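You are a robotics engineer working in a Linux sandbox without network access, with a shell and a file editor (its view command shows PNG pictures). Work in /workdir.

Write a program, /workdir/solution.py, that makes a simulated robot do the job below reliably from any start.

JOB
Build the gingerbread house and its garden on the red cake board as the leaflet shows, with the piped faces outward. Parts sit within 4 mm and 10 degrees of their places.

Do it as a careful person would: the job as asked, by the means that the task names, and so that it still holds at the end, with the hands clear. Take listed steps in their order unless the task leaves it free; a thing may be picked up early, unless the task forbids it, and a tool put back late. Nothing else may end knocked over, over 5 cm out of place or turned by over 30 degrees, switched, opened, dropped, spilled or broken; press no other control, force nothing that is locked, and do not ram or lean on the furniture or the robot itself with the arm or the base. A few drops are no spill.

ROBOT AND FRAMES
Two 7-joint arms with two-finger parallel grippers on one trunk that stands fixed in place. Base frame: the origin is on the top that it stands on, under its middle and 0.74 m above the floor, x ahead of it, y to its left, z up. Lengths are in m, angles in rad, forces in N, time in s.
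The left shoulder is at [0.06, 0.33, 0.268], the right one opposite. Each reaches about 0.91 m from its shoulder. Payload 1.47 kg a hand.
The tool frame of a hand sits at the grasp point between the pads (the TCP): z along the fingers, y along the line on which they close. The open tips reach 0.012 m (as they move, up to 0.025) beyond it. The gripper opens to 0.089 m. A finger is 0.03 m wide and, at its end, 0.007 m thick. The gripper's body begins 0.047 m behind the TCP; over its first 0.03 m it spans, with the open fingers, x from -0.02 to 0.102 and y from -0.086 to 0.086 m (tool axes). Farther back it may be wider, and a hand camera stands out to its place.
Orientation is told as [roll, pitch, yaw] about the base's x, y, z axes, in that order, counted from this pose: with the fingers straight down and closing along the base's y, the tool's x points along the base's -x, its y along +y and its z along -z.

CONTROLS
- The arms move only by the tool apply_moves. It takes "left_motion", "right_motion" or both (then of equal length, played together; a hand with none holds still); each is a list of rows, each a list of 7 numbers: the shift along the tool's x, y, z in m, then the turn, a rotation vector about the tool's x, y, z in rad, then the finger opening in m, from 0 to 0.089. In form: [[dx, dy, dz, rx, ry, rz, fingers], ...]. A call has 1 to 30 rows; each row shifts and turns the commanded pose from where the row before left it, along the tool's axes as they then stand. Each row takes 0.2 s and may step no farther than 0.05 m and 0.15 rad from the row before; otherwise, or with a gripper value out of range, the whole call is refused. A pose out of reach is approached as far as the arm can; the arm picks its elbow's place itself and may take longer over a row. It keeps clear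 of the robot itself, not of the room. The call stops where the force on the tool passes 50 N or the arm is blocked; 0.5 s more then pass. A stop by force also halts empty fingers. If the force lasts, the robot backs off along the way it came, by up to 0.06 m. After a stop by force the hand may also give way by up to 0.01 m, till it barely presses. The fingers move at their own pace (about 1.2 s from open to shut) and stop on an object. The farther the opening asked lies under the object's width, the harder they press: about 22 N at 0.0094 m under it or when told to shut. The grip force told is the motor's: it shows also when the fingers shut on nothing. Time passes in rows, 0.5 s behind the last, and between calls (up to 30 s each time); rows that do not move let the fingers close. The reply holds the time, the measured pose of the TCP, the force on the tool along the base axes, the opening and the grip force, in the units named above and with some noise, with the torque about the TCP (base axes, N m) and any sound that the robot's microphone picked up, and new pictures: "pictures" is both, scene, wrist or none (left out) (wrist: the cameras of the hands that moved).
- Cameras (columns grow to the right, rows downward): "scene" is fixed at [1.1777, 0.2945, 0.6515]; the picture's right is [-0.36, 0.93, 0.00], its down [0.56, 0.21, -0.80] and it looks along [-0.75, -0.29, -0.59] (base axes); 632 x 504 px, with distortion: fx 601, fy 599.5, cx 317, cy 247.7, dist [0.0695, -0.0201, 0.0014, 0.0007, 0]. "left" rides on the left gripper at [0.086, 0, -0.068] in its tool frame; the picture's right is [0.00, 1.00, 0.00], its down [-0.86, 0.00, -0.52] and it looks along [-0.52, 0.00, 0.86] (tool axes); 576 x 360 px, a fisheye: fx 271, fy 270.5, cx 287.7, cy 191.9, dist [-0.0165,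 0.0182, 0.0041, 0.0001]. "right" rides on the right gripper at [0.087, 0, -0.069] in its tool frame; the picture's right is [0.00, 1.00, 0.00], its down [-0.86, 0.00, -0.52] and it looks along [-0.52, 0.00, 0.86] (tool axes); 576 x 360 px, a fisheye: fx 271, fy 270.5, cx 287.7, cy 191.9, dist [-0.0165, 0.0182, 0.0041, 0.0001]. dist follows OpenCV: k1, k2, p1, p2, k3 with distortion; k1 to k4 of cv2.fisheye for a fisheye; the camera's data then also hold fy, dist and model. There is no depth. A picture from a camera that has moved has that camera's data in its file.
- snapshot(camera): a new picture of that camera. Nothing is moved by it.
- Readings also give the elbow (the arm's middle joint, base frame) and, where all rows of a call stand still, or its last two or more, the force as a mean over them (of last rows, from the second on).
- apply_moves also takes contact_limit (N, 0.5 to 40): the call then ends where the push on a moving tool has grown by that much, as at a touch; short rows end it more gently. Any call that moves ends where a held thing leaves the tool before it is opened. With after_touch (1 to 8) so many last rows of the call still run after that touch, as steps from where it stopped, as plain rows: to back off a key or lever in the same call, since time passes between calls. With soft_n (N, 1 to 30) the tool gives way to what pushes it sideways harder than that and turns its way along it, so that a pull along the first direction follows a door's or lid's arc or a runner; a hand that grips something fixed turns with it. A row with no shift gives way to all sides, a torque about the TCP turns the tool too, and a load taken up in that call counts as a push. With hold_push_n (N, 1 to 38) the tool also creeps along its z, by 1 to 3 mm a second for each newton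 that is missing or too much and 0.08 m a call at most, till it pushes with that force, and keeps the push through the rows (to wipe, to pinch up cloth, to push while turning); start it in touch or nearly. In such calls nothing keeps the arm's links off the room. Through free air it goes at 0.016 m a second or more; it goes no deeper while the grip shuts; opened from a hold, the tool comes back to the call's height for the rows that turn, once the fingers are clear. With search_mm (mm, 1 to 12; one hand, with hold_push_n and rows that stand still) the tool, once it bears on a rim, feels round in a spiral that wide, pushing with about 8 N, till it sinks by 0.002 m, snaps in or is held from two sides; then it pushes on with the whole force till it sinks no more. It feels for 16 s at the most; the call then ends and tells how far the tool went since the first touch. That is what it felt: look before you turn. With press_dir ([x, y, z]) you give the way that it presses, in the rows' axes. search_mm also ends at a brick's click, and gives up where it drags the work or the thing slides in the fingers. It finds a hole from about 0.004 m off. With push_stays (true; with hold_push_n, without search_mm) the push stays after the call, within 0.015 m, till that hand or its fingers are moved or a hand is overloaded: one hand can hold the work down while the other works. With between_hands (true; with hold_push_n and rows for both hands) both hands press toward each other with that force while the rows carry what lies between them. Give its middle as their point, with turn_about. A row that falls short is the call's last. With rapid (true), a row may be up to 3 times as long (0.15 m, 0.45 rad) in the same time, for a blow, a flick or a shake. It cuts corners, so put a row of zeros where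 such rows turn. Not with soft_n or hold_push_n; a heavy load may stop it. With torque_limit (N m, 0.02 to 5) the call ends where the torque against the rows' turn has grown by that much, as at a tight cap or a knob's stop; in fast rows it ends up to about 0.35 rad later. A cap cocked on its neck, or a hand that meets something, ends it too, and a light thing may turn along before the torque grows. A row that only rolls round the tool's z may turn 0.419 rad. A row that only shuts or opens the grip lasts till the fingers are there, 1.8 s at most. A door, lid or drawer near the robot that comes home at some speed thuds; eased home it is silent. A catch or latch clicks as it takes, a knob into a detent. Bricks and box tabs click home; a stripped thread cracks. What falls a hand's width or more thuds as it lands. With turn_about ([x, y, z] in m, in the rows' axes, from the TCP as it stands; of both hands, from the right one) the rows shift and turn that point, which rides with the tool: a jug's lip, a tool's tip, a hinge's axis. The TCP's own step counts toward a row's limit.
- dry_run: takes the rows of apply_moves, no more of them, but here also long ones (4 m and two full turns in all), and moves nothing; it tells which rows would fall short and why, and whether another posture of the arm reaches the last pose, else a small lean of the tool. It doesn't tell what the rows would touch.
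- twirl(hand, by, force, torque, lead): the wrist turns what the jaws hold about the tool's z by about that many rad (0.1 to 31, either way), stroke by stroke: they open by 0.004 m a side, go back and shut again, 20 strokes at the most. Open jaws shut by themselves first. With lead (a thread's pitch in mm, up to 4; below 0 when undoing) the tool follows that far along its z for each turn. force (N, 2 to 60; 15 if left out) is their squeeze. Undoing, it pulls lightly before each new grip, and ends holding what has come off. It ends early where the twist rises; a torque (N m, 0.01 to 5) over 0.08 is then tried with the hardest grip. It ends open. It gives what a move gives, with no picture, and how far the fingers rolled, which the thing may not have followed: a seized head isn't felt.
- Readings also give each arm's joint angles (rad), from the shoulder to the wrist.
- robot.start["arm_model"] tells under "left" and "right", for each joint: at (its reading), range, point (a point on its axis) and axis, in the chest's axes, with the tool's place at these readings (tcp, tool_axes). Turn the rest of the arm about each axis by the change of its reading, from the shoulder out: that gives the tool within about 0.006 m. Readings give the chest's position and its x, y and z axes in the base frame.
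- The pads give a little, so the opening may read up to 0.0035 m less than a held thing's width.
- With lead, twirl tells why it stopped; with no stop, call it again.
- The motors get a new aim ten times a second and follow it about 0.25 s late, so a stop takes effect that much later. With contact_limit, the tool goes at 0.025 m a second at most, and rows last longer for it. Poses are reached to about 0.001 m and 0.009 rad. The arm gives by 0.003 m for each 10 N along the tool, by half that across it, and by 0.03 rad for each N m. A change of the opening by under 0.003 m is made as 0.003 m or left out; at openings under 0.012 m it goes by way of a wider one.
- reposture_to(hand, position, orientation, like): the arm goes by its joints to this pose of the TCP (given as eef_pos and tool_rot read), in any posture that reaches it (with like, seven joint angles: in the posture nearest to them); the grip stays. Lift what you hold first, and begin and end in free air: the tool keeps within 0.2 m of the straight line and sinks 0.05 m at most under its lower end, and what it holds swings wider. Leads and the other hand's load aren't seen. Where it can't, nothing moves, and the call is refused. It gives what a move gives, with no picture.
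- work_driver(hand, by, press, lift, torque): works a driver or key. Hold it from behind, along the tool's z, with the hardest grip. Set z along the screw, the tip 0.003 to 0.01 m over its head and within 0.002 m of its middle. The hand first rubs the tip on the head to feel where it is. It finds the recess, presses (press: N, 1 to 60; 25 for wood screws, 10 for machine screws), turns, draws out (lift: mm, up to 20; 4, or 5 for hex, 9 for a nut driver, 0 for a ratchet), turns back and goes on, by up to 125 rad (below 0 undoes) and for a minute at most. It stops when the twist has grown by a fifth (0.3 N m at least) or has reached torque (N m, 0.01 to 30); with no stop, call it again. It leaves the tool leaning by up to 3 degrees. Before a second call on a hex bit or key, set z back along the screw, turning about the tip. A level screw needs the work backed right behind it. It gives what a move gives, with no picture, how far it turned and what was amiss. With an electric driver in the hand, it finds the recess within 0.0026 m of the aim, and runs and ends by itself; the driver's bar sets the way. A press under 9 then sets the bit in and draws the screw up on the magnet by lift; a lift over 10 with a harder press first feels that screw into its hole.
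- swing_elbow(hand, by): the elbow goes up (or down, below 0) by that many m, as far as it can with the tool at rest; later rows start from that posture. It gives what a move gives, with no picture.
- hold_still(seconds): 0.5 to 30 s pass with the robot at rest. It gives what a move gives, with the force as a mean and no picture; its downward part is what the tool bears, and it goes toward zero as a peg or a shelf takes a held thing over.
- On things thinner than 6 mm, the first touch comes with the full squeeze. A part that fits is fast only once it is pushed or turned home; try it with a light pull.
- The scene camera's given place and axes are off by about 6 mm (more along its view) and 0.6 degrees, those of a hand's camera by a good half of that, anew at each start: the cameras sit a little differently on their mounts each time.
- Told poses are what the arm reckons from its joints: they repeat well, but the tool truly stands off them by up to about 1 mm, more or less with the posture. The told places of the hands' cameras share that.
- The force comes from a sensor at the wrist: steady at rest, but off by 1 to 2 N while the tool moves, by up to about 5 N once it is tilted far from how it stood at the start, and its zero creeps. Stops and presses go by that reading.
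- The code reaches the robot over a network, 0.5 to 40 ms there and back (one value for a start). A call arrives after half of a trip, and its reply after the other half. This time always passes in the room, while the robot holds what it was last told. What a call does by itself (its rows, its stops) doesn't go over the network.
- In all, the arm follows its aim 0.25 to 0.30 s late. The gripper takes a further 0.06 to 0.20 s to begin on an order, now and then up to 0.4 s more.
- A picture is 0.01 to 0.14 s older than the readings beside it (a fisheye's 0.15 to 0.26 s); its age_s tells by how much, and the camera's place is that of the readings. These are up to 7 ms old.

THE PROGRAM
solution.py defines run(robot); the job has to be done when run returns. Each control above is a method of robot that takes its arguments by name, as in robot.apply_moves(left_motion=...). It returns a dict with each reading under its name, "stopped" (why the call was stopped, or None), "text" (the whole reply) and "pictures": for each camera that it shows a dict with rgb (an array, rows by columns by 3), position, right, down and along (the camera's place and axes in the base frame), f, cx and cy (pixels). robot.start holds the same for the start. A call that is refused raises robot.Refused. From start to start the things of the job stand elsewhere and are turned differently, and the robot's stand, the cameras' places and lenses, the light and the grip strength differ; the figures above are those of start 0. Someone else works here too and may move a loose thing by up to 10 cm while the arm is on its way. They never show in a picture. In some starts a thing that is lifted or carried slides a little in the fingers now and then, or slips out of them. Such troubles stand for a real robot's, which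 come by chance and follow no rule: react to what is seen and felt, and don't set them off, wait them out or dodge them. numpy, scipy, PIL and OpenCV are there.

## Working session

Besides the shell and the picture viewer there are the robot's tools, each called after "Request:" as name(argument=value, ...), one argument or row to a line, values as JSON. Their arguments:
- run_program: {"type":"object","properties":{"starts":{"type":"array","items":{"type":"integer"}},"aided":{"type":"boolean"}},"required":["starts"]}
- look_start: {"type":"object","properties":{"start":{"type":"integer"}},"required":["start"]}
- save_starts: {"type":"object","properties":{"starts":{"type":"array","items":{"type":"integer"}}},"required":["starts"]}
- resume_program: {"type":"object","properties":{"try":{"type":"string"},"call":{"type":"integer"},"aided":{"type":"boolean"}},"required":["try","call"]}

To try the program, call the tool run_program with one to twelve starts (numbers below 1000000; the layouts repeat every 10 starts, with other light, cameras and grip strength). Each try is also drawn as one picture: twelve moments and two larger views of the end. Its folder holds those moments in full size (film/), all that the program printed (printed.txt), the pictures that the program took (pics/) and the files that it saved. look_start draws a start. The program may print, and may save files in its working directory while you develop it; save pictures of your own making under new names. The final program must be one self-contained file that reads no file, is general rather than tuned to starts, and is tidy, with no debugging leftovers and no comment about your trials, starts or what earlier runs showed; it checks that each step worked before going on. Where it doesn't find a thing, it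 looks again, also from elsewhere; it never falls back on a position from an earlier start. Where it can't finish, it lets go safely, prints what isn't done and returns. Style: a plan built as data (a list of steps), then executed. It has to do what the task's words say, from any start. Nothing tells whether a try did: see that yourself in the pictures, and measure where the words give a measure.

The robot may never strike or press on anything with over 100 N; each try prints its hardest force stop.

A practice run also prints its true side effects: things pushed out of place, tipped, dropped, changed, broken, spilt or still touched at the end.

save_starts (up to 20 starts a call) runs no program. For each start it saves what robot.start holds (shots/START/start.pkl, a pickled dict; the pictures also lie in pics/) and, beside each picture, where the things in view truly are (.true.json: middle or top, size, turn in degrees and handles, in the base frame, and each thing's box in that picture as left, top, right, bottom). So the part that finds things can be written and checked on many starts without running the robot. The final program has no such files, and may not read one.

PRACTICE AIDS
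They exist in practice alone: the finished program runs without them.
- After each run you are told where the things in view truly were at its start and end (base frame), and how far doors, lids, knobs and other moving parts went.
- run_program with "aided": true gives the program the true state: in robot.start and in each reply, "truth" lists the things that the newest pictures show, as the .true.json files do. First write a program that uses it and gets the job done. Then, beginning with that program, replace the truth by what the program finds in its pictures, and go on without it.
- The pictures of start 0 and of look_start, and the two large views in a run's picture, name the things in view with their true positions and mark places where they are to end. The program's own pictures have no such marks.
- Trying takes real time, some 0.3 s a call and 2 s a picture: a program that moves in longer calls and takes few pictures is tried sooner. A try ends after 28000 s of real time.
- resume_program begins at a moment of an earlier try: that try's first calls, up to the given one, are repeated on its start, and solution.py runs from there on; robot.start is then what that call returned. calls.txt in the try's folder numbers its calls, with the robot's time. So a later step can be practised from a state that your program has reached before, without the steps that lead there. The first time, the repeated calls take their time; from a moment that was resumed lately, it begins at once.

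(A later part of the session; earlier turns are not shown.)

```bash
cd /workdir && cat src/c_vision.py
```

```text
# ---------------------------------------------------------------- seeing

# Hue in degrees and how far a thing's hue may lie from it.
HUES = {"red": (-4, 14), "ginger": (22, 12), "wafer": (38, 10), "yellow": (45, 12),
        "green": (115, 40), "teal": (187, 35), "purple": (270, 45)}
EDGE_LOSS = 0.35  # pixels by which the blur eats into an outline


def ramp(value, zero, one):
    return np.clip((value - zero) / (one - zero), 0, 1)


def likeness(rgb, colour):
    """How much each pixel looks like the colour, from 0 to 1."""
    red, green, blue = np.moveaxis(rgb, -1, 0)
    a, b, value = red - (green + blue) / 2, (green - blue) * 0.866, np.maximum(np.maximum(red, green), blue)
    saturation = np.hypot(a, b) / (value + 15)
    if colour == "white":
        return ramp(saturation, 0.5, 0.12) * ramp(value, 35, 65)
    if colour == "chocolate":
        return ramp(value, 110, 70) * ramp(a / (value + 15), 0, 0.15)
    hue, spread = HUES[colour]
    off = np.abs((np.arctan2(b, a) / DEG - hue + 180) % 360 - 180)
    return ramp(off, 1.4 * spread, 0.5 * spread) * ramp(saturation, 0.18, 0.38)


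class Camera:
    """What is learnt about a camera: how it sits on its mount, and its colour cast."""

    def __init__(self):
        self.mount, self.gains = np.eye(4), np.ones(3, np.float32)


class View:
    """One picture. The hands are those of the moment it was taken, for they hide things."""

    def __init__(self, picture, camera, hands=()):
        self.lens, self.camera, self.hands = picture, camera, list(hands)
        u, _, vt = np.linalg.svd(np.array([picture["right"], picture["down"], picture["along"]]).T)
        self.told = pose(u @ vt, picture["position"])
        self.raw = np.asarray(picture["rgb"], np.float32)
        self.size = np.array(self.raw.shape[1::-1])
        self.focal = np.array([picture["f"], picture.get("fy", picture["f"])])
        self.middle = np.array([picture["cx"], picture["cy"]])
        self.fisheye = picture.get("model") == "fisheye"

    @property
    def pose(self):
        return self.told @ self.camera.mount

    def distort(self, ideal):
        k = self.lens.get("dist", np.zeros(5))
        r2 = (ideal ** 2).sum(-1, keepdims=True)
        if self.fisheye:
            return ideal * (1 + r2 * (k[0] + r2 * (k[1] + r2 * (k[2] + r2 * k[3]))))
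        r2, skew = np.minimum(r2, 2), np.array([k[3], k[2]])
        return ideal * (1 + r2 * (k[0] + r2 * (k[1] + r2 * k[4])) + 2 * (ideal @ skew)[..., None]) + r2 * skew

    def project(self, points):
        local = moved(inv(self.pose), points)
        if self.fisheye:
            aside = norm(local[..., :2], axis=-1, keepdims=True) + 1e-12
            ideal = local[..., :2] / aside * np.arctan2(aside, local[..., 2:])
        else:
            ideal = local[..., :2] / np.maximum(local[..., 2:], 1e-3)
        return self.distort(ideal) * self.focal + self.middle

    def rays(self, pixels):
        seen = (pixels - self.middle) / self.focal
        ideal = seen
        for _ in range(5):
            ideal = ideal + seen - self.distort(ideal)
        aside = norm(ideal, axis=-1, keepdims=True) + 1e-12
        ahead = aside / np.tan(aside) if self.fisheye else np.ones_like(aside)
        return unit(np.concatenate([ideal, ahead], -1)) @ self.pose[:3, :3].T

    def inside(self, pixels, margin=3):
        framed = ((pixels > margin) & (pixels < self.size - 1 - margin)).all(-1)
        return framed & (norm((pixels - self.middle) / self.focal, axis=-1) < 1.05)

    def cast(self, bodies, pixels):
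        return cast(bodies + self.hands, self.pose[:3, 3], self.rays(pixels))

    def colours(self, pixels):
        spots = [pixels[..., 1], pixels[..., 0]]
        return np.stack([map_coordinates(self.raw[..., c], spots, order=1, mode="nearest")
                         for c in range(3)], -1) * self.camera.gains

    def on_level(self, pixels, height):
        origin, rays = self.pose[:3, 3], self.rays(pixels)
        return origin + rays * (height - origin[2]) / np.minimum(rays[..., 2:], -1e-3)


class Marks:
    """The points of a body's outline and piping that a view should show."""

    def __init__(self, view, body, scene):
        self.view, self.body = view, body
        shape, eye = body.shape, moved(inv(body.pose), view.pose[:3, 3])
        facing = np.einsum("nj,nfj->nf", unit(eye - shape.edges[:, 0]), shape.edges[:, 2:])
        outline = shape.edges[facing[:, 0] * facing[:, 1] < 0, :2]
        piping = shape.piping[unit(eye - shape.piping[:, 0])[:, 1] * np.sign(shape.piping[:, 0, 1]) > 0.25]
        self.lines = np.concatenate([outline, piping])
        self.piped = np.arange(len(self.lines)) >= len(outline)
        self.keep(view.inside(self.in_picture()[0]))
        pixels, normals = self.in_picture()
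        bodies = [body] + [other for other in scene if other is not body]
        (ahead, depth_ahead), (behind, depth_behind) = (view.cast(bodies, pixels + s * normals) for s in (1, -1))
        self.lines[ahead == 0, 1] *= -1  # the normals now point out of the body
        beyond = np.where(ahead == 0, behind, ahead)
        unlike = np.array([other.shape.colour != shape.colour for other in bodies + view.hands] + [True])
        distance = norm(self.lines[:, 0] - eye, axis=1)
        free = np.where(ahead == 0, depth_behind, depth_ahead) > distance * (1 - 4 / view.focal[0])
        edge = ((ahead == 0) != (behind == 0)) & unlike[beyond] & free
        self.keep(np.where(self.piped, (ahead == 0) & (behind == 0), edge))

    def keep(self, chosen):
        self.lines, self.piped = self.lines[chosen], self.piped[chosen]

    @property
    def points(self):
        return moved(self.body.pose, self.lines[:, 0])

    def in_picture(self):
        pixels = self.view.project(self.points)
        along = self.view.project(moved(self.body.pose, self.lines[:, 0] + 1e-4 * self.lines[:, 1])) - pixels
        return pixels, unit(along)[:, ::-1] * (1, -1)

    def search(self, reach):
        """Looks across each mark, so many pixels either way, for its edge or line of icing."""
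        pixels, self.normals = self.in_picture()
        steps = np.arange(-2 * reach - 6, 2 * reach + 7) / 2
        spots = pixels[:, None] + steps[:, None] * self.normals[:, None]
        along = 0.6 * self.normals[:, None, ::-1] * (1, -1)
        rgb = (self.view.colours(spots + along) + self.view.colours(spots - along)) / 2

        def at(profile, offset):
            return profile[:, 6 + offset:profile.shape[1] - 6 + offset]

        like, pale = likeness(rgb, self.body.shape.colour), rgb.min(-1)
        leaving = (np.maximum(at(like, -2), at(like, -4)) - (at(like, 3) + at(like, 6)) / 2).clip(0)
        change = norm(at(rgb, 1) - at(rgb, -1) + at(rgb, 2) - at(rgb, -2), axis=-1)
        ridge = (at(pale, 0) - np.maximum(at(pale, -5), at(pale, 5))) / (at(pale, 0) + 10)
        strength = np.where(self.piped[:, None], ramp(ridge, 0.02, 0.25), leaving)
        peak = np.where(self.piped[:, None], at(pale, -1) + at(pale, 0) + at(pale, 1), change)
        crest = (peak[:, 1:-1] >= peak[:, :-2]) & (peak[:, 1:-1] > peak[:, 2:])
        offsets = steps[7:-7]
        strength = strength[:, 1:-1] * crest
        best = np.argmax(strength * np.sqrt(peak[:, 1:-1]) * np.exp(-(offsets / reach) ** 2), axis=1)
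        rows = np.arange(len(best))
        before, top, after = (peak[rows, best + k] for k in range(3))
        offset = offsets[best] + ((after - before) / (4 * np.abs(2 * top - before - after) + 1e-6)).clip(-0.3, 0.3)
        self.found = pixels + (offset + EDGE_LOSS * ~self.piped)[:, None] * self.normals
        self.strength = ramp(strength[rows, best], 0.15, 0.6)

    def misses(self):
        """How far each mark lies from what was found, in pixels."""
        return ((self.view.project(self.points) - self.found) * self.normals).sum(1)

    def slopes(self):
        """How the misses grow as the marks move in the room."""
        pixels = self.view.project(self.points[:, None] + 1e-5 * np.eye(4, 3))
        return np.einsum("nkj,nj->nk", pixels[:, :3] - pixels[:, 3:], self.normals) / 1e-5


class Unknown:
    """A small rigid motion to be fitted: of bodies, of views, of both together, or of a camera on its mount.

    The spreads (mm along and degrees about the frame's axes) tell how large it may well be."""

    def __init__(self, frame, mm, degrees, bodies=(), views=(), camera=None):
        self.frame, self.bodies, self.views, self.camera = frame, bodies, views, camera
        self.spread = np.r_[np.ones(3) * mm * MM, np.ones(3) * degrees * DEG] + 1e-9
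        self.total = np.zeros(6)

    def columns(self, marks, slopes):
        sign = (marks.body in self.bodies) - (marks.view in self.views or marks.view.camera is self.camera)
        if not sign:
            return np.zeros((len(slopes), 6))
        frame = marks.view.pose if self.camera else self.frame
        local = slopes @ frame[:3, :3]
        return sign * np.hstack([local, np.cross(moved(inv(frame), marks.points), local)])

    def advance(self, step):
        self.total += step
        if self.camera:
            self.camera.mount = self.camera.mount @ twist(step)
            return
        motion = self.frame @ twist(step) @ inv(self.frame)
        self.frame = motion @ self.frame
        for body in self.bodies:
            body.pose = motion @ body.pose
        for view in self.views:
            view.told = motion @ view.told


def fit(views, bodies, scene, unknowns, reaches):
    """Adjusts the unknowns till the bodies' marks lie on the pictures' edges. Returns the marks."""
    prior = np.concatenate([unknown.spread for unknown in unknowns]) ** -2.0
    for reach in reaches:
        found = [Marks(view, body, scene) for view in views for body in bodies]
        found = [marks for marks in found if len(marks.lines)]
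        for marks in found:
            marks.search(reach)
        for tolerance in (reach, reach / 2, reach / 3, reach / 4):
            normal = np.diag(prior)
            pull = prior * np.concatenate([unknown.total for unknown in unknowns])
            for marks in found:
                misses, slopes = marks.misses(), marks.slopes()
                jacobian = np.hstack([unknown.columns(marks, slopes) for unknown in unknowns])
                weights = marks.strength / (1 + (misses / tolerance) ** 2)
                normal += jacobian.T @ (jacobian * weights[:, None])
                pull += jacobian.T @ (misses * weights)
            for unknown, step in zip(unknowns, -np.linalg.solve(normal, pull).reshape(-1, 6)):
                unknown.advance(step)
    return found


def agreement(found, body):
    """The share of a body's marks that the pictures bear out, and the number of its marks."""
    hits = [(marks.strength > 0.2) & (np.abs(marks.misses()) < 1.3) for marks in found if marks.body is body]
    return (np.concatenate(hits).mean(), sum(map(len, hits))) if hits else (0.0, 0)


def find_board(view):
    """The board's rough pose from the red patch on the teal tray, or None."""
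    pixels = np.stack(np.meshgrid(*(np.arange(n, dtype=float) for n in view.size)), -1)
    rgb = cv2.GaussianBlur(view.raw * view.camera.gains, (0, 0), 1)
    red = cv2.morphologyEx((likeness(rgb, "red") > 0.5).astype(np.uint8), cv2.MORPH_OPEN, np.ones((3, 3)))
    count, labels = cv2.connectedComponents(cv2.dilate(red, np.ones((5, 5))))
    teal = rgb[..., 0] < 0.9 * rgb[..., 1:].mean(-1)
    rim = cv2.dilate(labels.astype(np.float32), np.ones((11, 11))).astype(int)
    if count < 2:
        return None
    patch = 1 + np.argmax(np.bincount(rim[teal], minlength=count)[1:])
    spots = view.on_level(pixels[(labels == patch) & (red > 0)], BOARD_TOP * MM)
    (x, y), (length, width), angle = cv2.minAreaRect(spots[:, :2].astype(np.float32) / MM)
    if not (200 < max(length, width) < 360 and 150 < min(length, width)):
        return None
    board = shift(x, y) @ turn("z", angle + 90 * (length < width))
    guides = GUIDES.middles
    white = cv2.GaussianBlur(likeness(rgb, "white"), (0, 0), 3)

    def whiteness(candidate):
        return map_coordinates(white, view.project(moved(candidate, guides)).T[::-1], order=1).sum()

    return max((board @ turn("z", a) for a in (0, 90, 180, 270)), key=whiteness)


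def silhouette(view, body):
    mask = np.zeros(view.size[::-1], np.uint8)
    for piece in body.shape.pieces:
        corners = view.project(moved(body.pose, piece)).clip(-999, 1999) * 8
        cv2.fillConvexPoly(mask, cv2.convexHull(corners.astype(np.int32)), 1, shift=3)
    return mask


def stray_patches(view, part, others):
    """The patches of the part's colour around the tray that no other thing accounts for, largest first."""
    mask = likeness(cv2.GaussianBlur(view.raw * view.camera.gains, (0, 0), 1), part.shape.colour) > 0.5
    pixels = np.argwhere(mask)[:, ::-1]
    ground = np.array([body.shape in GROUND for body in others + view.hands] + [False])
    known = np.zeros(mask.shape, np.uint8)
    known[mask] = ~ground[view.cast(others, pixels)[0]]
    stray = (mask & (cv2.dilate(known, np.ones((5, 5))) == 0)).astype(np.uint8)
    stray = cv2.morphologyEx(cv2.morphologyEx(stray, cv2.MORPH_OPEN, np.ones((3, 3))), cv2.MORPH_CLOSE, np.ones((7, 7)))
    count, labels, stats, _ = cv2.connectedComponentsWithStats(stray)
    return [labels == k for k in 1 + np.argsort(-stats[1:, cv2.CC_STAT_AREA])[:3] if stats[k, cv2.CC_STAT_AREA] > 30]


def settle(body, others):
    """Moves a body up or down till it rests on the others."""
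    high = moved(shift(z=300), body.shape.points[::3] @ body.pose[:3, :3].T + body.pose[:3, 3])
    origin = body.centre + (0, 0, 100)
    _, depth = cast(others, origin, unit(high - origin))
    fall = min((depth - norm(high - origin, axis=1)).min(), high[:, 2].min())
    body.pose = shift(z=300 - fall / MM) @ body.pose


def resting_poses(view, patch, shape, tilts, others):
    """The few ways for a shape to rest that match the patch best."""
    middle, scored = np.argwhere(patch).mean(0)[::-1], []
    ground = [body for body in others if body.shape in (TABLE, TRAY, BOARD)]
    for tilt in tilts:
        body = Body(shape, turn("x", tilt))
        for _ in range(3):
            body.pose = pose(position=view.on_level(middle, body.centre[2]) - body.centre) @ body.pose
            settle(body, ground)
        for heading in range(0, 360, 15):
            guess = Body(shape, about(body.centre, turn("z", heading)) @ body.pose)
            moments = cv2.moments(silhouette(view, guess))
            drawn = np.array([moments["m10"], moments["m01"]]) / max(moments["m00"], 1)
            guess.pose[:3, 3] += view.on_level(middle, body.centre[2]) - view.on_level(drawn, body.centre[2])
            mask = silhouette(view, guess) > 0
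            scored.append((np.count_nonzero(mask & patch) / np.count_nonzero(mask | patch), guess.pose))
    return [guess for overlap, guess in sorted(scored, key=lambda item: -item[0])[:6] if overlap > 0.3]


def locate(views, part, tilts, scene):
    """Looks for a part anywhere about the tray and puts it where the pictures bear it out best. Tells how well."""
    others = [body for body in scene if body is not part]
    guesses = [part.pose] + [guess for view in views for patch in stray_patches(view, part, others)
                             for guess in resting_poses(view, patch, part.shape, tilts, others)]
    results = []
    for part.pose in guesses:
        loose = Unknown(pose(position=part.centre), (5, 5, 1), (2, 2, 8), [part])
        share, count = agreement(fit(views, [part], scene, [loose], (10, 6, 3)), part)
        results.append(((share - 0.4) * np.sqrt(count), share * (count > 15), part.pose))
    _, share, part.pose = max(results, key=lambda result: result[0])
    return share
```

```bash
cd /workdir && cat src/d_arms.py src/e_plan.py
```

```text
# ---------------------------------------------------------------- the hands

UPPER_ARM, FOREARM, WRIST_OFFSET = 0.298, 0.351, 0.076
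WIDEST = 89  # the fingers' opening in mm


def fingertip(opening):
    """How far the tips reach beyond the tool point, in mm."""
    return np.sqrt(55 ** 2 - (opening / 2 - 9) ** 2) - 30


@lru_cache(maxsize=None)
def hand_shape(opening):
    half, tip = opening / 2, fingertip(opening)
    finger = [box((-15.5, 15.5), (half, half + 7), (tip - 40, tip)),
              np.vstack([box((-9, 9), (half + 6, half + 7), (tip - 1,)),
                         box((-9, 9), (half + 6, half + 13), (tip - 48, tip - 8))]),
              np.vstack([box((-14, 14), (half + 3, half + 17), (tip - 42,)),
                         box((-14, 14), (half + 3, min(half + 50, 86)), (tip - 80, tip - 62))])]
    body = [np.vstack([box((-22, 22), (-54, 54), (-46,)), box((-38, 38), (-54, 54), (-150,))]),
            np.vstack([box((72, 105), (-14, 14), (-62, -95)), box((30, 35), (-14, 14), (-110, -130))]),
            lathed([(48, -150), (48, -290)])]
    return Shape("black", finger + [piece * (1, -1, 1) for piece in finger] + body, spacing=6)


def downward(heading, lean=0.0):
    """The tool pointing down with its camera toward the heading, the fingers leaning that way."""
    return turn("z", heading) @ turn("x", 180) @ turn("y", lean)


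def between(start, end, share):
    return pose((start @ twist(np.r_[0, 0, 0, rotvec(inv(start) @ end) * share]))[:3, :3],
                start[:3, 3] + share * (end[:3, 3] - start[:3, 3]))


def apart(a, b):
    """The distance (mm) and the angle (degrees) between two poses."""
    return np.array([norm(a[:3, 3] - b[:3, 3]) / MM, norm(rotvec(inv(a) @ b)) / DEG])


def in_steps(poses, mm, degrees):
    """The poses after the first, with as many between them as keep each step that short."""
    steps = []
    for start, end in zip(poses, poses[1:]):
        count = max(1, int(np.ceil((apart(start, end) / (mm, degrees)).max())))
        steps += [between(start, end, (k + 1) / count) for k in range(count)]
    return steps


class Hitch(Exception):
    """A step did not go as planned."""


class Link:
    """The robot, with its newest readings."""

    def __init__(self, robot):
        self.robot, self.readings = robot, dict(robot.start)

    def call(self, control, **arguments):
        try:
            reply = getattr(self.robot, control)(**arguments)
        except self.robot.Refused as refusal:
            raise Hitch(f"{control} was refused: {refusal}") from refusal
        self.readings.update(reply)
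        return reply


class Aim:
    """The commanded pose, from which rows count. It is never told, so it is filtered out of the readings."""
    SCATTER = np.diag([(0.3 * MM) ** 2] * 3 + [(0.3 * DEG) ** 2] * 3)

    def __init__(self, reading):
        self.pose, self.doubt = reading, 2 * self.SCATTER

    def advance(self, end):
        lever = np.eye(6)
        lever[:3, 3:] = np.cross(np.eye(3), end[:3, 3] - self.pose[:3, 3]).T
        self.pose, self.doubt = end, lever @ self.doubt @ lever.T + self.SCATTER / 100

    def correct(self, reading):
        gain = self.doubt @ inv(self.doubt + self.SCATTER)
        miss = np.r_[reading[:3, 3] - self.pose[:3, 3], rotvec(reading @ inv(self.pose))]
        self.pose = about(self.pose[:3, 3], twist(gain @ miss)) @ self.pose
        self.doubt = self.doubt - gain @ self.doubt


class Arm:
    def __init__(self, link, side):
        self.link, self.side, self.camera = link, side, Camera()
        model = link.readings["arm_model"][side]
        self.shoulder = np.add(link.readings["chest position"], model["point"][0])
        self.sense = np.sign(model["axis"][0][2])
        self.aim = Aim(self.told)
        self.error = np.eye(4)  # takes the told pose to the one that the camera sees
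        self.opening = min(self.width, WIDEST)
        self.load, self.hold = None, np.eye(4)  # the part in the fingers and its pose in the tool's frame

    def reading(self, name):
        return np.array(self.link.readings[f"{self.side}_{name}"])

    @property
    def told(self):
        return pose(Rotation.from_euler("xyz", self.reading("tool_rot")).as_matrix(),
                    self.reading("eef_pos")) @ downward(180)

    @property
    def tool(self):
        return self.error @ self.told

    @property
    def width(self):
        return float(self.reading("width")) / MM

    @property
    def gripping(self):
        return self.width > 3.5 and self.reading("grip_force") > 0.8

    @property
    def hand(self):
        return Body(hand_shape(round(self.width)), self.tool)

    def bearing(self, tool):
        x, y, _ = tool[:3, 3] - self.shoulder
        return np.arctan2(y, x)

    def wrist(self, tool):
        """The tool's tilt from straight down (a rotation vector) and its roll from the middle of its range."""
        axis = np.cross((0, 0, -1), tool[:3, 2])
        tilt = unit(axis) * np.arctan2(norm(axis), -tool[2, 2])
        level = twist(np.r_[0, 0, 0, -tilt]) @ tool
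        return np.r_[tilt, (np.arctan2(level[1, 0], level[0, 0]) - self.bearing(tool) + np.pi) % (2 * np.pi) - np.pi]

    def sweep(self, *stops):
        """Poses round the shoulder through the stops, turning the wrist the way its range allows."""
        wrists = [self.wrist(stop) for stop in stops]
        roll = -self.sense * self.reading("joint angles")[6]
        wrists[0][3] += 2 * np.pi * round((roll - wrists[0][3]) / (2 * np.pi))
        poses = [stops[0]]
        for start, end, first, last in zip(stops, stops[1:], wrists, wrists[1:]):
            swing = (self.bearing(end) - self.bearing(start)) / DEG
            unswung = about(self.shoulder, turn("z", -swing)) @ end
            for share in np.linspace(0, 1, 2 + int(max(norm(last - first) / 0.8, abs(swing) / 30)))[1:]:
                place = about(self.shoulder, turn("z", share * swing)) @ between(start, unswung, share)
                wrist = first + share * (last - first)
                heading = (self.bearing(place) + wrist[3]) / DEG
                poses.append(twist(np.r_[place[:3, 3], wrist[:3]]) @ downward(heading))
        return poses

    def skeleton(self, tool):
        """Shoulder, elbow, wrist, flange and tool point, with the elbow straight above the line to the wrist."""
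        flange = tool @ shift(z=-247)
        wrist = moved(flange, WRIST_OFFSET * unit(moved(inv(flange), self.shoulder) * (1, 1, 0)))
        reach = wrist - self.shoulder
        along = (UPPER_ARM ** 2 - FOREARM ** 2 + reach @ reach) / (2 * norm(reach))
        upward = np.sqrt(max(0, UPPER_ARM ** 2 - along ** 2)) * unit(np.cross(reach, np.cross((0, 0, 1), reach)))
        return np.array([self.shoulder, self.shoulder + along * unit(reach) + upward, wrist, flange[:3, 3], tool[:3, 3]])

    def outline(self, tool):
        """Points along the forearm and the hand."""
        joints = self.skeleton(tool)
        return np.vstack([along_segment(a, b, 0.03) for a, b in zip(joints[1:], joints[2:])])

    def stoop(self, tool):
        """How far the upper arm leans toward the hand, in radians."""
        _, elbow, wrist, _, _ = self.skeleton(tool) - self.shoulder
        return np.arctan2(elbow[:2] @ unit(wrist[:2]), elbow[2])

    def strain(self, tool):
        """How awkward a pose is: 0 when easy, 1 near the end of the reach or of the wrist's range,
        or where the elbow begins to stand out behind the robot."""
        reach = norm(self.skeleton(tool)[2] - self.shoulder)
        outward = tool[:2, 2] @ unit((tool[:3, 3] - self.shoulder)[:2])
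        excess = [(reach - 0.55) / 0.07, (-0.1 - self.stoop(tool)) / 0.2,
                  (abs(self.wrist(tool)[3]) - 2.2) / 0.7, (outward - 0.5) / 0.4]
        return (np.maximum(excess, 0) ** 2).sum()

    def rows(self, poses):
        return [[*map(float, np.r_[step[:3, 3], rotvec(step)]), self.opening * MM]
                for step in (inv(a) @ b for a, b in zip([self.aim.pose] + poses, poses))]

    def reaches(self, poses):
        reply = self.link.call("dry_run", **{f"{self.side}_motion": self.rows(poses)})
        return "fall short" not in reply["text"]

    def follow(self, poses, mm=25, degrees=8, **options):
        """Moves through the poses in rows of at most that size. Tells whether it got to the end."""
        steps = in_steps([self.aim.pose] + [inv(self.error) @ p for p in poses], mm, degrees)
        for first in range(0, len(steps), 30):
            batch = steps[first:first + 30]
            reply = self.link.call("apply_moves", **{f"{self.side}_motion": self.rows(batch)}, **options)
            arrived = not reply["stopped"] and (apart(self.told, batch[-1]) < 6).all()
            if arrived:
                self.aim.advance(batch[-1])
                self.aim.correct(self.told)
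            else:
                self.aim = Aim(self.told)
            if self.load:
                self.load.pose = self.tool @ self.hold
            if not arrived:
                return False
        return True

    def feel(self, poses, mm=5, force=3.0):
        """Moves slowly and stops at a touch."""
        return self.follow(poses, mm, 4, contact_limit=force)

    def set_fingers(self, opening):
        self.opening = float(np.clip(opening, 0, WIDEST))
        for _ in range(2):
            self.link.call("apply_moves", **{f"{self.side}_motion": self.rows([self.aim.pose])})

    def raise_elbow(self):
        """Keeps the elbow above the line to the hand, where it is clear of the room."""
        sag = self.skeleton(self.told)[1, 2] - self.reading("elbow")[2]
        if sag > 0.012 and abs(self.reading("joint angles")[2]) > 0.3:
            self.link.call("swing_elbow", hand=self.side, by=float(sag))
            self.aim = Aim(self.told)

    def unwind(self):
        """Takes the twist out of the upper arm. The hand needs free air around it."""
        like = self.reading("joint angles")
        if abs(like[2]) > 0.3:
            like[:3] = self.sense * self.bearing(self.told), self.stoop(self.told) - 0.18, 0
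            like[[4, 6]] = 0, -self.sense * self.wrist(self.told)[3]
            self.link.call("reposture_to", hand=self.side, position=self.reading("eef_pos").tolist(),
                           orientation=self.reading("tool_rot").tolist(), like=like.tolist())
            self.aim = Aim(self.told)


# ---------------------------------------------------------------- the plan

@dataclass(eq=False)
class Grip:
    tool: np.ndarray  # in the part's frame
    width: float
    cost: float


def grip(tips, heading, width, lean=0.0, cost=0.0):
    """A grip from above with the fingertips at that point of the part."""
    return Grip(shift(*tips) @ downward(heading, lean) @ shift(z=-fingertip(width)), width, cost + abs(lean) / 100)


def by_faces(height, cost=0.0):
    return [grip((0, 0, height + abs(lean) / 6), heading, 2 * HALF_THICK, lean, cost)
            for heading in (0, 180) for lean in (0, -15, 15)]


def by_edges(height, width):
    return [grip((0, 0, height), heading, width, lean) for heading in (-90, 90) for lean in (0, -15, 15)]


@dataclass(eq=False)
class Kind:
    """A kind of part: how to hold it, which turns leave it looking the same and how it may rest."""
    name: str
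    grips: list
    squeeze: float  # how far under the part's width the fingers are told to close, in mm
    symmetries: tuple = (np.eye(4),)
    tilts: tuple = (0, 90, -90)


EITHER_WAY = (np.eye(4), turn("z", 180))
ANY_WAY = tuple(turn("z", a) for a in range(0, 360, 45))
DROP_GRIPS = [grip((0, 0, 7.5 + lean / 5), 0, 19.5, lean) for lean in (0, 15, 30)]
# Fingers that close on something as thin as a biscuit may bite at full force, so the brittle trees go by their edges.
KINDS = {
    GABLE: Kind("gable", by_faces(66), 4.5),
    SIDE: Kind("side panel", by_faces(28), 4.5),
    DOOR: Kind("door", [grip((0, -12.5, 13), -90, 30, -8), grip((0, -12.5, 13), 90, 30, 8)], 5.0),
    ROOF: Kind("roof panel", by_faces(52), 4.5, (np.eye(4), shift(z=66) @ turn("y", 180))),
    WAFER: Kind("wafer roll", [grip((0, 0, 5.5), 0, 18)], 2.6, EITHER_WAY, (0,)),
    FORKED_TREE: Kind("forked tree", by_edges(36, 37.5), 3.5, EITHER_WAY),
    POINTED_TREE: Kind("pointed tree", by_edges(48, 28), 3.5, EITHER_WAY),
    FENCE: Kind("fence", by_edges(11, 60) + by_faces(12, 0.5), 4.0, EITHER_WAY),
    YELLOW_DROP: Kind("yellow drop", DROP_GRIPS, 2.6, ANY_WAY, (0, 90)),
    PURPLE_DROP: Kind("purple drop", DROP_GRIPS, 2.6, ANY_WAY, (0, 90)),
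}


@dataclass(eq=False)
class Step:
    """Sets a part of this shape at a place on the board. The entry leads there, in the place's frame:
    the part is measured in the fingers at its first pose and let go at its last."""
    name: str
    shape: Shape
    place: np.ndarray
    entry: tuple = (shift(z=15), shift(z=0.2))


def on_board(x, y, heading=0, z=0):
    return shift(x, y, BOARD_TOP + z) @ turn("z", heading)


def on_hooks(side):
    return on_board(side * 57.3, MIDDLE, side * 90, 54.9) @ turn("x", ROOF_PITCH - 90) @ shift(y=-HALF_THICK)


ASKEW = (shift(z=70) @ turn("z", 30), shift(z=13) @ turn("z", 30), shift(z=11), shift(z=0.2))
FROM_FRONT = (shift(0, -10, 15), shift(0, -0.2, 11), shift(0, -0.2, 0.2))
ONTO_SLOPE = (shift(0, -12, 8), shift(0, -0.8, 3), shift(0, -0.8, 0.5))
# The finger under the second roof panel has to pass over the first one's upper edge.
OVER_RIDGE = tuple(offset @ turn("x", 12) for offset in ONTO_SLOPE[:2] + (shift(0, -0.8, 1.8),))
CROSSWISE = (shift(z=72), shift(z=0.2))
SIDES = (("left", -1), ("right", 1))

PLAN = [
    Step("front gable", GABLE, on_board(0, 0)),
    Step("back gable", GABLE, on_board(0, 2 * MIDDLE, 180)),
    *[Step(f"{name} side panel", SIDE, on_board(side * 46.5, MIDDLE, side * 90), ASKEW) for name, side in SIDES],
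    Step("door", DOOR, on_board(0, -8), FROM_FRONT),
    Step("right roof panel", ROOF, on_hooks(1), ONTO_SLOPE),
    Step("left roof panel", ROOF, on_hooks(-1), OVER_RIDGE),
    Step("wafer roll on the ridge", WAFER, on_board(0, MIDDLE, 90, 95), (shift(z=12), shift(z=0.6))),
    *[Step(f"{name} forked tree", FORKED_TREE, on_board(side * 100, MIDDLE)) for name, side in SIDES],
    *[Step(f"{name} pointed tree", POINTED_TREE, on_board(side * 100, MIDDLE, 90), CROSSWISE) for name, side in SIDES],
    *[Step(f"{name} fence", FENCE, on_board(side * 90, -85)) for name, side in SIDES],
    Step("back left drop", YELLOW_DROP, on_board(-27, -48.2)),
    Step("back right drop", PURPLE_DROP, on_board(27, -48.2)),
    Step("front left drop", PURPLE_DROP, on_board(-27, -88.2)),
    Step("front right drop", YELLOW_DROP, on_board(27, -88.2)),
]

# Where each hand waits and watches the board, and from where it measures the board first (board frame).
LOOKOUTS = {"right": shift(-190, -195, 150) @ downward(-128, -10), "left": shift(250, 50, 170) @ downward(5, -15)}
ASIDE = {"right": shift(100, -700, 180) @ downward(-120), "left": shift(560, 370, 280) @ downward(50)}  # base frame
SEARCH_SPOTS = [(0, -60, 0), (0, 110, 0), (-230, -60, 0), (230, -60, 0), (-230, 90, 0), (230, 90, 0)]
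SURVEYS = {"right": [(-60, -70, -110), (60, 20, -20), (-30, 80, 90), (-150, 0, 150)],
           "left": [(130, 20, 10), (60, -80, -70), (-80, -50, -150), (-60, 70, -220)]}
```

```bash
cd /workdir && cat src/f_builder.py src/z_debug.py
```

```text
# ---------------------------------------------------------------- building

@dataclass(eq=False)
class Move:
    """One way to bring a part to its goal."""
    arm: Arm
    grip: Grip
    pick: np.ndarray  # the tool in the part's frame
    goal: np.ndarray  # the part's pose in the place's frame


def clear_of(shape, tool, width):
    """The move back along the tool that takes the fingers well clear of a part; the tool is in the part's frame."""
    return shift(z=moved(inv(tool), shape.corners)[:, 2].min() / MM - fingertip(width) - 14)


class Builder:
    def __init__(self, robot):
        self.link = Link(robot)
        self.arms = [Arm(self.link, side) for side in ("left", "right")]
        self.scene_camera = Camera()
        self.board, self.guides = Body(BOARD, np.eye(4)), Body(GUIDES, np.eye(4))
        self.tray, self.racks = Body(TRAY, np.eye(4)), Body(RACKS, np.eye(4))
        self.room = [Body(TABLE, np.eye(4)), Body(LEAFLET, np.eye(4))]
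        self.parts = [Body(shape, shift(x, y, TRAY_TOP)) for shape, x, y, _ in PACKING]
        self.scene = [self.board, self.guides, self.tray, self.racks, *self.room, *self.parts]
        self.placed = {}

    def other(self, arm):
        return self.arms[arm is self.arms[0]]

    # ------------------------------------------------------------ looking

    def photograph(self):
        rows = {f"{arm.side}_motion": arm.rows([arm.aim.pose]) for arm in self.arms}
        pictures = self.link.call("apply_moves", **rows, pictures="both")["pictures"]
        hands = [arm.hand for arm in self.arms]
        views = [View(pictures[arm.side], arm.camera, hands) for arm in self.arms]
        for arm in self.arms:
            arm.error = np.eye(4)
            if arm.load:
                arm.load.pose = arm.tool @ arm.hold
        return views + [View(pictures["scene"], self.scene_camera, hands)]

    def measure(self, views, loose, reaches=(6, 4, 3)):
        """Fits the hands against the board, and with them the loose unknowns' parts. Returns the marks."""
        told = [view.told for view in views]
        unknowns = [Unknown(pose(position=arm.tool[:3, 3]), 0.4, 0.05, [arm.load] if arm.load else [], [view])
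                    for arm, view in zip(self.arms, views)]
        unknowns.append(Unknown(self.board.pose, 0.3, 0, views=views[2:]))
        parts = [part for unknown in loose for part in unknown.bodies]
        found = fit(views, [self.board, self.guides, *parts], self.scene, unknowns + loose, reaches)
        for arm, view, before in zip(self.arms, views, told):
            arm.error = view.told @ inv(before) @ arm.error
            if arm.load:
                arm.hold = inv(arm.tool) @ arm.load.pose
        return found

    def look_at(self, part):
        """Measures a part where it rests. Tells how well the pictures bear it out."""
        loose = Unknown(pose(position=part.centre), (3, 3, 0.3), (0.5, 0.5, 2), [part])
        return agreement(self.measure(self.photograph(), [loose]), part)[0]

    def look_in_hand(self, arm):
        """Measures how the part sits in the fingers, in which it may have slid or turned."""
        views, part, pads = self.photograph(), arm.load, arm.tool @ shift(z=15)
        firm = agreement(self.measure(views, [Unknown(pads, 0.15, 0.15, [part])]), part)[0]
        slid = agreement(fit(views, [part], self.scene, [Unknown(pads, (3, 0.1, 3), (0.1, 5, 0.1), [part])],
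                             (16, 10, 6, 4, 3)), part)[0]
        if slid > firm + 0.12:
            arm.hold = inv(arm.tool) @ part.pose
        part.pose = arm.tool @ arm.hold

    def find(self, part):
        """Looks for a part that is not where it was: from afar, from above the tray if need be, then close by."""
        tilts = KINDS[part.shape].tilts
        for spot in [None, part.centre, *moved(self.tray.pose, np.array(SEARCH_SPOTS) * MM)]:
            if spot is not None:
                self.hover(spot, 190)
            if locate(self.photograph(), part, tilts, self.scene) > 0.45:
                self.hover(part.centre, 125)
                if locate(self.photograph(), part, tilts, self.scene) > 0.55:
                    return
        raise Hitch(f"the {KINDS[part.shape].name} is nowhere to be seen")

    def survey(self):
        """Finds the kit, and how each camera sits on its mount."""
        view = View(self.link.readings["pictures"]["scene"], self.scene_camera, [arm.hand for arm in self.arms])
        board = find_board(view)
        for body in self.scene:
            body.pose = board @ body.pose
        self.calibrate([view], (12, 6, 3))
        views = []
        for arm in self.arms:
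            self.travel(arm, self.board.pose @ shift(z=130) @ LOOKOUTS[arm.side])
            arm.unwind()
        for arm in self.arms:
            for x, y, heading in SURVEYS[arm.side]:
                self.travel(arm, self.board.pose @ shift(x, y, 135) @ downward(heading))
                reply = self.link.call("apply_moves", **{f"{arm.side}_motion": arm.rows([arm.aim.pose])}, pictures="wrist")
                views.append(View(reply["pictures"][arm.side], arm.camera, [a.hand for a in self.arms]))
            self.park(arm)
        self.calibrate(views + self.photograph(), (20, 12, 6, 3, 3))

    def calibrate(self, views, reaches):
        cameras = dict.fromkeys(view.camera for view in views)
        unknowns = [Unknown(self.board.pose, (20, 20, 0), (0, 0, 5), self.scene)]
        unknowns += [Unknown(None, 5, 0.6, camera=camera) for camera in cameras]
        unknowns += [Unknown(self.board.pose, 0.4, 0.02, views=[view for view in views if view.camera is camera])
                     for camera in cameras]
        unknowns += [Unknown(view.pose, 0.1, 0.02, views=[view]) for view in views]
        return fit(views, [self.board, self.guides, *self.parts], self.scene, unknowns, reaches)

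    # ------------------------------------------------------------ moving

    def route(self, arm, end):
        """Poses across to above the end, at the lowest height that is clear of everything."""
        others = [body for body in self.scene if body is not arm.load] + [self.other(arm).hand]
        openings = np.linspace(arm.width, arm.opening, 1 + int(abs(arm.width - arm.opening) + 18) // 20)
        carried = [Body(hand_shape(round(opening)), np.eye(4)) for opening in openings]
        carried += [Body(arm.load.shape, arm.hold)] if arm.load else []
        for level in np.arange(min(arm.tool[2, 3], end[2, 3]), 0.4, 0.012):
            across = arm.sweep(*(pose(position=(0, 0, max(0, level - p[2, 3]))) @ p for p in (arm.tool, end)))
            if all(gap(Body(body.shape, tool @ body.pose), others, 0.012) >= 0.012
                   for tool in [across[0]] + in_steps(across, 18, 10) for body in carried):
                return across
        raise Hitch("no free way for the hand")

    def travel(self, arm, end):
        across = self.route(arm, end)
        if not arm.follow(across, 20 if arm.load else 35):
            raise Hitch("the hand was held up on its way")
        arm.raise_elbow()
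        if apart(across[-1], end)[0] > 0.5 and not arm.feel([end]):
            raise Hitch("the hand met something on its way down")

    def berths(self, arm, *busy):
        """Where an arm may wait: first its lookout, unless the other one needs that room to get to these poses."""
        other = self.other(arm)
        taken = np.vstack([other.outline(tool) for tool in (other.tool, *busy)])
        return sorted([self.tray.pose @ LOOKOUTS[arm.side], ASIDE[arm.side]],
                      key=lambda tool: cdist(arm.outline(tool), taken).min() < 0.16)

    def park(self, arm, berth=None):
        berth = self.berths(arm)[0] if berth is None else berth
        if apart(arm.tool, berth)[0] > 10:
            arm.opening = WIDEST
            self.travel(arm, berth)
            arm.unwind()

    def make_room(self, arm, *tools):
        self.park(self.other(arm), self.berths(self.other(arm), *tools)[0])

    def hover(self, point, height):
        """Brings the camera of the handier arm to look at a point from that height."""
        options = [(arm, shift(*point[:2] / MM, height) @ downward(arm.bearing(pose(position=point)) / DEG, lean))
                   for arm in self.arms for lean in (0, 20, 40)]
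        arm, tool = min(options, key=lambda option: option[0].strain(option[1]))
        self.make_room(arm, tool)
        arm.opening = WIDEST
        self.travel(arm, tool)

    # ------------------------------------------------------------ one step

    def effort(self, arm, tool, opening, part):
        """What it costs to have the hand there; infinite where it does not fit."""
        strain, others = arm.strain(tool), [body for body in self.scene if body is not part]
        if strain > 2:
            return np.inf
        room = min(gap(Body(hand_shape(round(opening)), tool @ shift(z=-back)), others, 0.004) for back in (0, 15))
        return strain + (0.004 - room) * 100 if room > 0.0003 else np.inf

    def choose(self, part, step):
        kind, place, options = KINDS[part.shape], self.board.pose @ step.place, []
        for arm, grip in product(self.arms, kind.grips):
            picks = [(self.effort(arm, part.pose @ s @ grip.tool, grip.width + 14, part), s) for s in kind.symmetries]
            if min(cost for cost, _ in picks) == np.inf:
                continue
            puts = [(self.effort(arm, place @ step.entry[-1] @ s @ grip.tool, grip.width + 6, part), s)
                    for s in kind.symmetries]
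            for (pick_cost, first), (put_cost, last) in product(picks, puts):
                turning = apart(part.pose @ first, place @ last)[1] / 1000
                distance = norm(part.centre - (self.tray.pose @ LOOKOUTS[arm.side])[:3, 3])
                options.append((pick_cost + put_cost + grip.cost + turning + distance / 10,
                                Move(arm, grip, first @ grip.tool, last @ inv(first))))
        moves = [move for cost, move in sorted(options, key=lambda option: option[0])[:8] if cost < np.inf]
        for choice, move in product((0, 1), moves):
            pick, put = part.pose @ move.pick, place @ step.entry[-1] @ move.goal @ move.pick
            arm, lifted = move.arm, shift(z=60) @ pick
            self.park(self.other(arm), self.berths(self.other(arm), lifted, pick, put)[choice])
            if arm.reaches(arm.sweep(arm.told, lifted, pick, lifted, shift(z=40) @ put, put)):
                return move
        raise Hitch("no hand can bring the part to its place")

    def pick(self, part, move):
        arm, above = move.arm, move.pick @ clear_of(part.shape, move.pick, move.grip.width)
        arm.opening = move.grip.width + 14
        self.travel(arm, part.pose @ above)
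        if self.look_at(part) < 0.5:
            raise Hitch("the part is not where it was")
        if not arm.feel([part.pose @ above, part.pose @ move.pick]):
            raise Hitch("the fingers met something")
        arm.set_fingers(move.grip.width - KINDS[part.shape].squeeze)
        if not arm.gripping or abs(arm.width - move.grip.width) > 3.5:
            raise Hitch("the fingers did not close on the part")
        hold = inv(arm.tool) @ part.pose
        hold[1, 3] = inv(move.pick)[1, 3]
        arm.load, arm.hold = part, hold
        if not arm.follow([shift(z=14) @ arm.tool], 5):
            raise Hitch("the part did not come along")

    def lower(self, arm, path):
        """Feels along the path. Where the part meets a sloping edge, it follows the sideways push."""
        steps, unloaded = in_steps(path, 1, 2), arm.reading("contact_force")
        ahead = path
        for _ in range(5):
            arm.feel(ahead, 3, 4)
            if not arm.gripping:
                raise Hitch("the part left the fingers")
            if apart(arm.tool, steps[-1])[0] < 1.8:
                return True
            steps = steps[min(len(steps) - 1, 2 + np.argmin([apart(arm.tool, step).sum() for step in steps])):]
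            arm.follow([steps[0]] * 3)
            push = arm.reading("contact_force") - unloaded
            if push[2] > 3 and norm(push[:2]) < 0.25 * push[2]:
                return False
            nudge = shift(*unit(push[:2]) * min(0.7, 0.4 * norm(push[:2])))
            steps = [nudge @ step for step in steps]
            ahead = steps[:-1:2] + steps[-1:]
        return False

    def put(self, step, move):
        arm, part = move.arm, move.arm.load

        def path():
            return [self.board.pose @ step.place @ offset @ move.goal @ inv(arm.hold) for offset in step.entry]

        self.travel(arm, path()[0])
        self.make_room(arm, path()[-1])
        for _ in range(4):
            self.look_in_hand(arm)
            if self.lower(arm, path()):
                break
            arm.follow([tool for tool in path()[::-1] if tool[2, 3] > arm.tool[2, 3]] + path()[:1], 5)
        else:
            raise Hitch("the part does not go in")
        arm.set_fingers(move.grip.width + 6)
        arm.load, part.pose = None, self.board.pose @ step.place @ move.goal
        arm.follow([arm.tool @ clear_of(part.shape, inv(arm.hold), move.grip.width)], 6)

    def inspect(self):
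        loose = [Unknown(pose(position=part.centre), 1.5, 2, [part]) for part in self.placed.values()]
        return self.measure(self.photograph(), loose)

    def carry_out(self, step):
        free = [part for part in self.parts if part.shape is step.shape and part not in self.placed.values()]
        part = min(free, key=lambda body: round(norm(body.centre - (self.board.pose @ step.place)[:3, 3]), 2))
        for attempt in range(3):
            move = self.choose(part, step)
            try:
                self.pick(part, move)
                self.put(step, move)
                break
            except Hitch:
                arm = move.arm
                if arm.load and arm.gripping or attempt == 2:
                    raise
                arm.load = None
                arm.set_fingers(move.grip.width + 14)
                arm.follow([arm.tool @ shift(z=-60)], 6)
                self.park(arm)
                self.find(part)
        self.park(move.arm)
        self.park(self.other(move.arm))
        self.placed[step] = part
        self.inspect()


def run(robot):
    builder = Builder(robot)
    builder.survey()
    for step in PLAN:
        builder.carry_out(step)




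# ======== DEBUG
import pickle, time, traceback
np.set_printoptions(precision=2, suppress=True, linewidth=200)
_LOG = []; _S = {'n': 0, 't': 0.0, 'b': None, 'f': None, 'k': 0}
def _p(*a):
    print(f"[{_S['n']:3d} {_S['t']:6.1f}]", *a, file=_S['f'], flush=True)
def _six(M): return np.r_[M[:3, 3] / MM, rotvec(M) / DEG].round(1)
def _name(b): return KINDS[b.shape].name if b.shape in KINDS else b.shape.colour
_call = Link.call
def _call2(self, control, **a):
    try: r = _call(self, control, **a)
    except Hitch as e:
        _LOG.append((control, a, str(e))); _p('REFUSED', e); raise
    _LOG.append((control, a, r)); _S['n'] += 1; _S['t'] = r.get('time_s', _S['t'])
    if control == 'dry_run':
        if 'every row' not in r['text']: _p('   dry', r['text'][:300])
    elif not a.get('pictures'):
        for h in ('left', 'right'):
            if h + '_motion' in a or a.get('hand') == h:
                B = inv(_S['b'].board.pose)
                _p('     ', control[:5], h[0], len(a.get(h + '_motion', [])), 'c%g' % a['contact_limit'] if 'contact_limit' in a else '', (moved(B, r[h + '_eef_pos']) / MM).round(1), 'q', np.round(r[h + '_joint angles'], 1),
                   'F', (B[:3, :3] @ r[h + '_contact_force']).round(1), 'w', round(r[h + '_width'] / MM, 1), r[h + '_grip_force'], ('TOUCH ' + r['stopped'][11:17] if 'as much as was asked' in r['stopped'] else r['stopped']) if r['stopped'] else '', {k: v for k, v in r.items() if k not in self.robot.start and not any(x in k for x in ('truth', 'joints allow', 'mean force', 'stopped in'))} or '')
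    return r
Link.call = _call2
_fit = fit
def fit(views, bodies, scene, unknowns, reaches, *a, **k):
    t = time.process_time(); found = _S['found'] = _fit(views, bodies, scene, unknowns, reaches, *a, **k)
    if any(b.shape is BOARD for b in bodies):
        _p('   fit', round(time.process_time() - t, 1), 's', ' '.join(str(np.r_[u.total[:3] / MM, u.total[3:] / DEG].round(1)[:3 if u.views else 6]) for u in unknowns[:4]),
           '|', ' '.join(_name(b)[:5] + ':' + ','.join('%.2f/%d' % agreement([m for m in found if m.view is v], b) for v in views) for b in bodies[1:3]))
    return found
def _wrap(name, after):
    f = getattr(Builder, name)
    def g(self, *a, **k):
        _S['b'] = self
        if name == 'carry_out': _p('STEP', a[0].name)
        try: r = f(self, *a, **k)
        except Hitch as e:
            if not hasattr(e, 'told'): e.told = 1; _p('HITCH in', name, e); print('HITCH', _S['n'], name, e)
            raise
        if after: after(self, r, *a)
        return r
    setattr(Builder, name, g)
def _done(self, r, step, *a):
    if step in self.placed:
        part = self.placed[step]
        _p('PLACED', step.name, _off(self, step))
_wrap('carry_out', _done)
_wrap('survey', lambda s, r: _p('SURVEY', _six(s.board.pose), [_six(c.mount) for c in (s.arms[0].camera, s.arms[1].camera, s.scene_camera)]))
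_wrap('choose', lambda s, m, *a: m and _p('  move', m.arm.side, _six(m.pick), _six(m.goal)))
for _n in ('pick', 'put', 'park'): _wrap(_n, None)
def _off(self, step):
    part = self.placed[step]
    return min((_six(inv(self.board.pose @ step.place @ pose(position=part.shape.centre)) @ part.pose @ s @ pose(position=part.shape.centre)) for s in KINDS[part.shape].symmetries), key=norm)
_wrap('inspect', lambda s, f, *a: _p('  INSPECT', ' '.join('%s:%.2f/%d/%.1f/%.0f' % (_name(p)[:3], *agreement(_S['found'], p), norm(_off(s, k)[:3]), norm(_off(s, k)[3:])) for k, p in s.placed.items())))
_wrap('find', lambda s, r, p: _p('  FOUND', _name(p), _six(inv(s.board.pose) @ p.pose)))
_locate = locate
def locate(views, part, *a):
    t = time.process_time(); r = _locate(views, part, *a); _p('   locate', round(time.process_time() - t, 1), 's', r, _six(inv(_S['b'].board.pose) @ part.pose)); return r
_photo = Builder.photograph
def _photo2(self, *a, **k):
    views = _photo(self, *a, **k)
    _LOG[-1][1]['state'] = dict(board=self.board.pose, tray=self.tray.pose, poses=[p.pose for p in self.parts], loads=[self.parts.index(x.load) if x.load else None for x in self.arms],
                                mounts=[v.camera.mount for v in views], gains=[v.camera.gains for v in views], placed={s.name: self.parts.index(p) for s, p in self.placed.items()},
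                                by=[f.name for f in traceback.extract_stack()[-6:-1]])
    return views
Builder.photograph = _photo2
_run = run
def run(robot):
    _S['f'] = open('log.txt', 'w'); t = time.time()
    try: _run(robot)
    except Exception:
        _p(traceback.format_exc()); print(traceback.format_exc()[-60:])
    finally:
        if type(robot).__name__ != 'Fake': pickle.dump((robot.start, _LOG), open('log.pkl', 'wb'))
        print('real', round(time.time() - t), 'cpu', round(time.process_time()))
```

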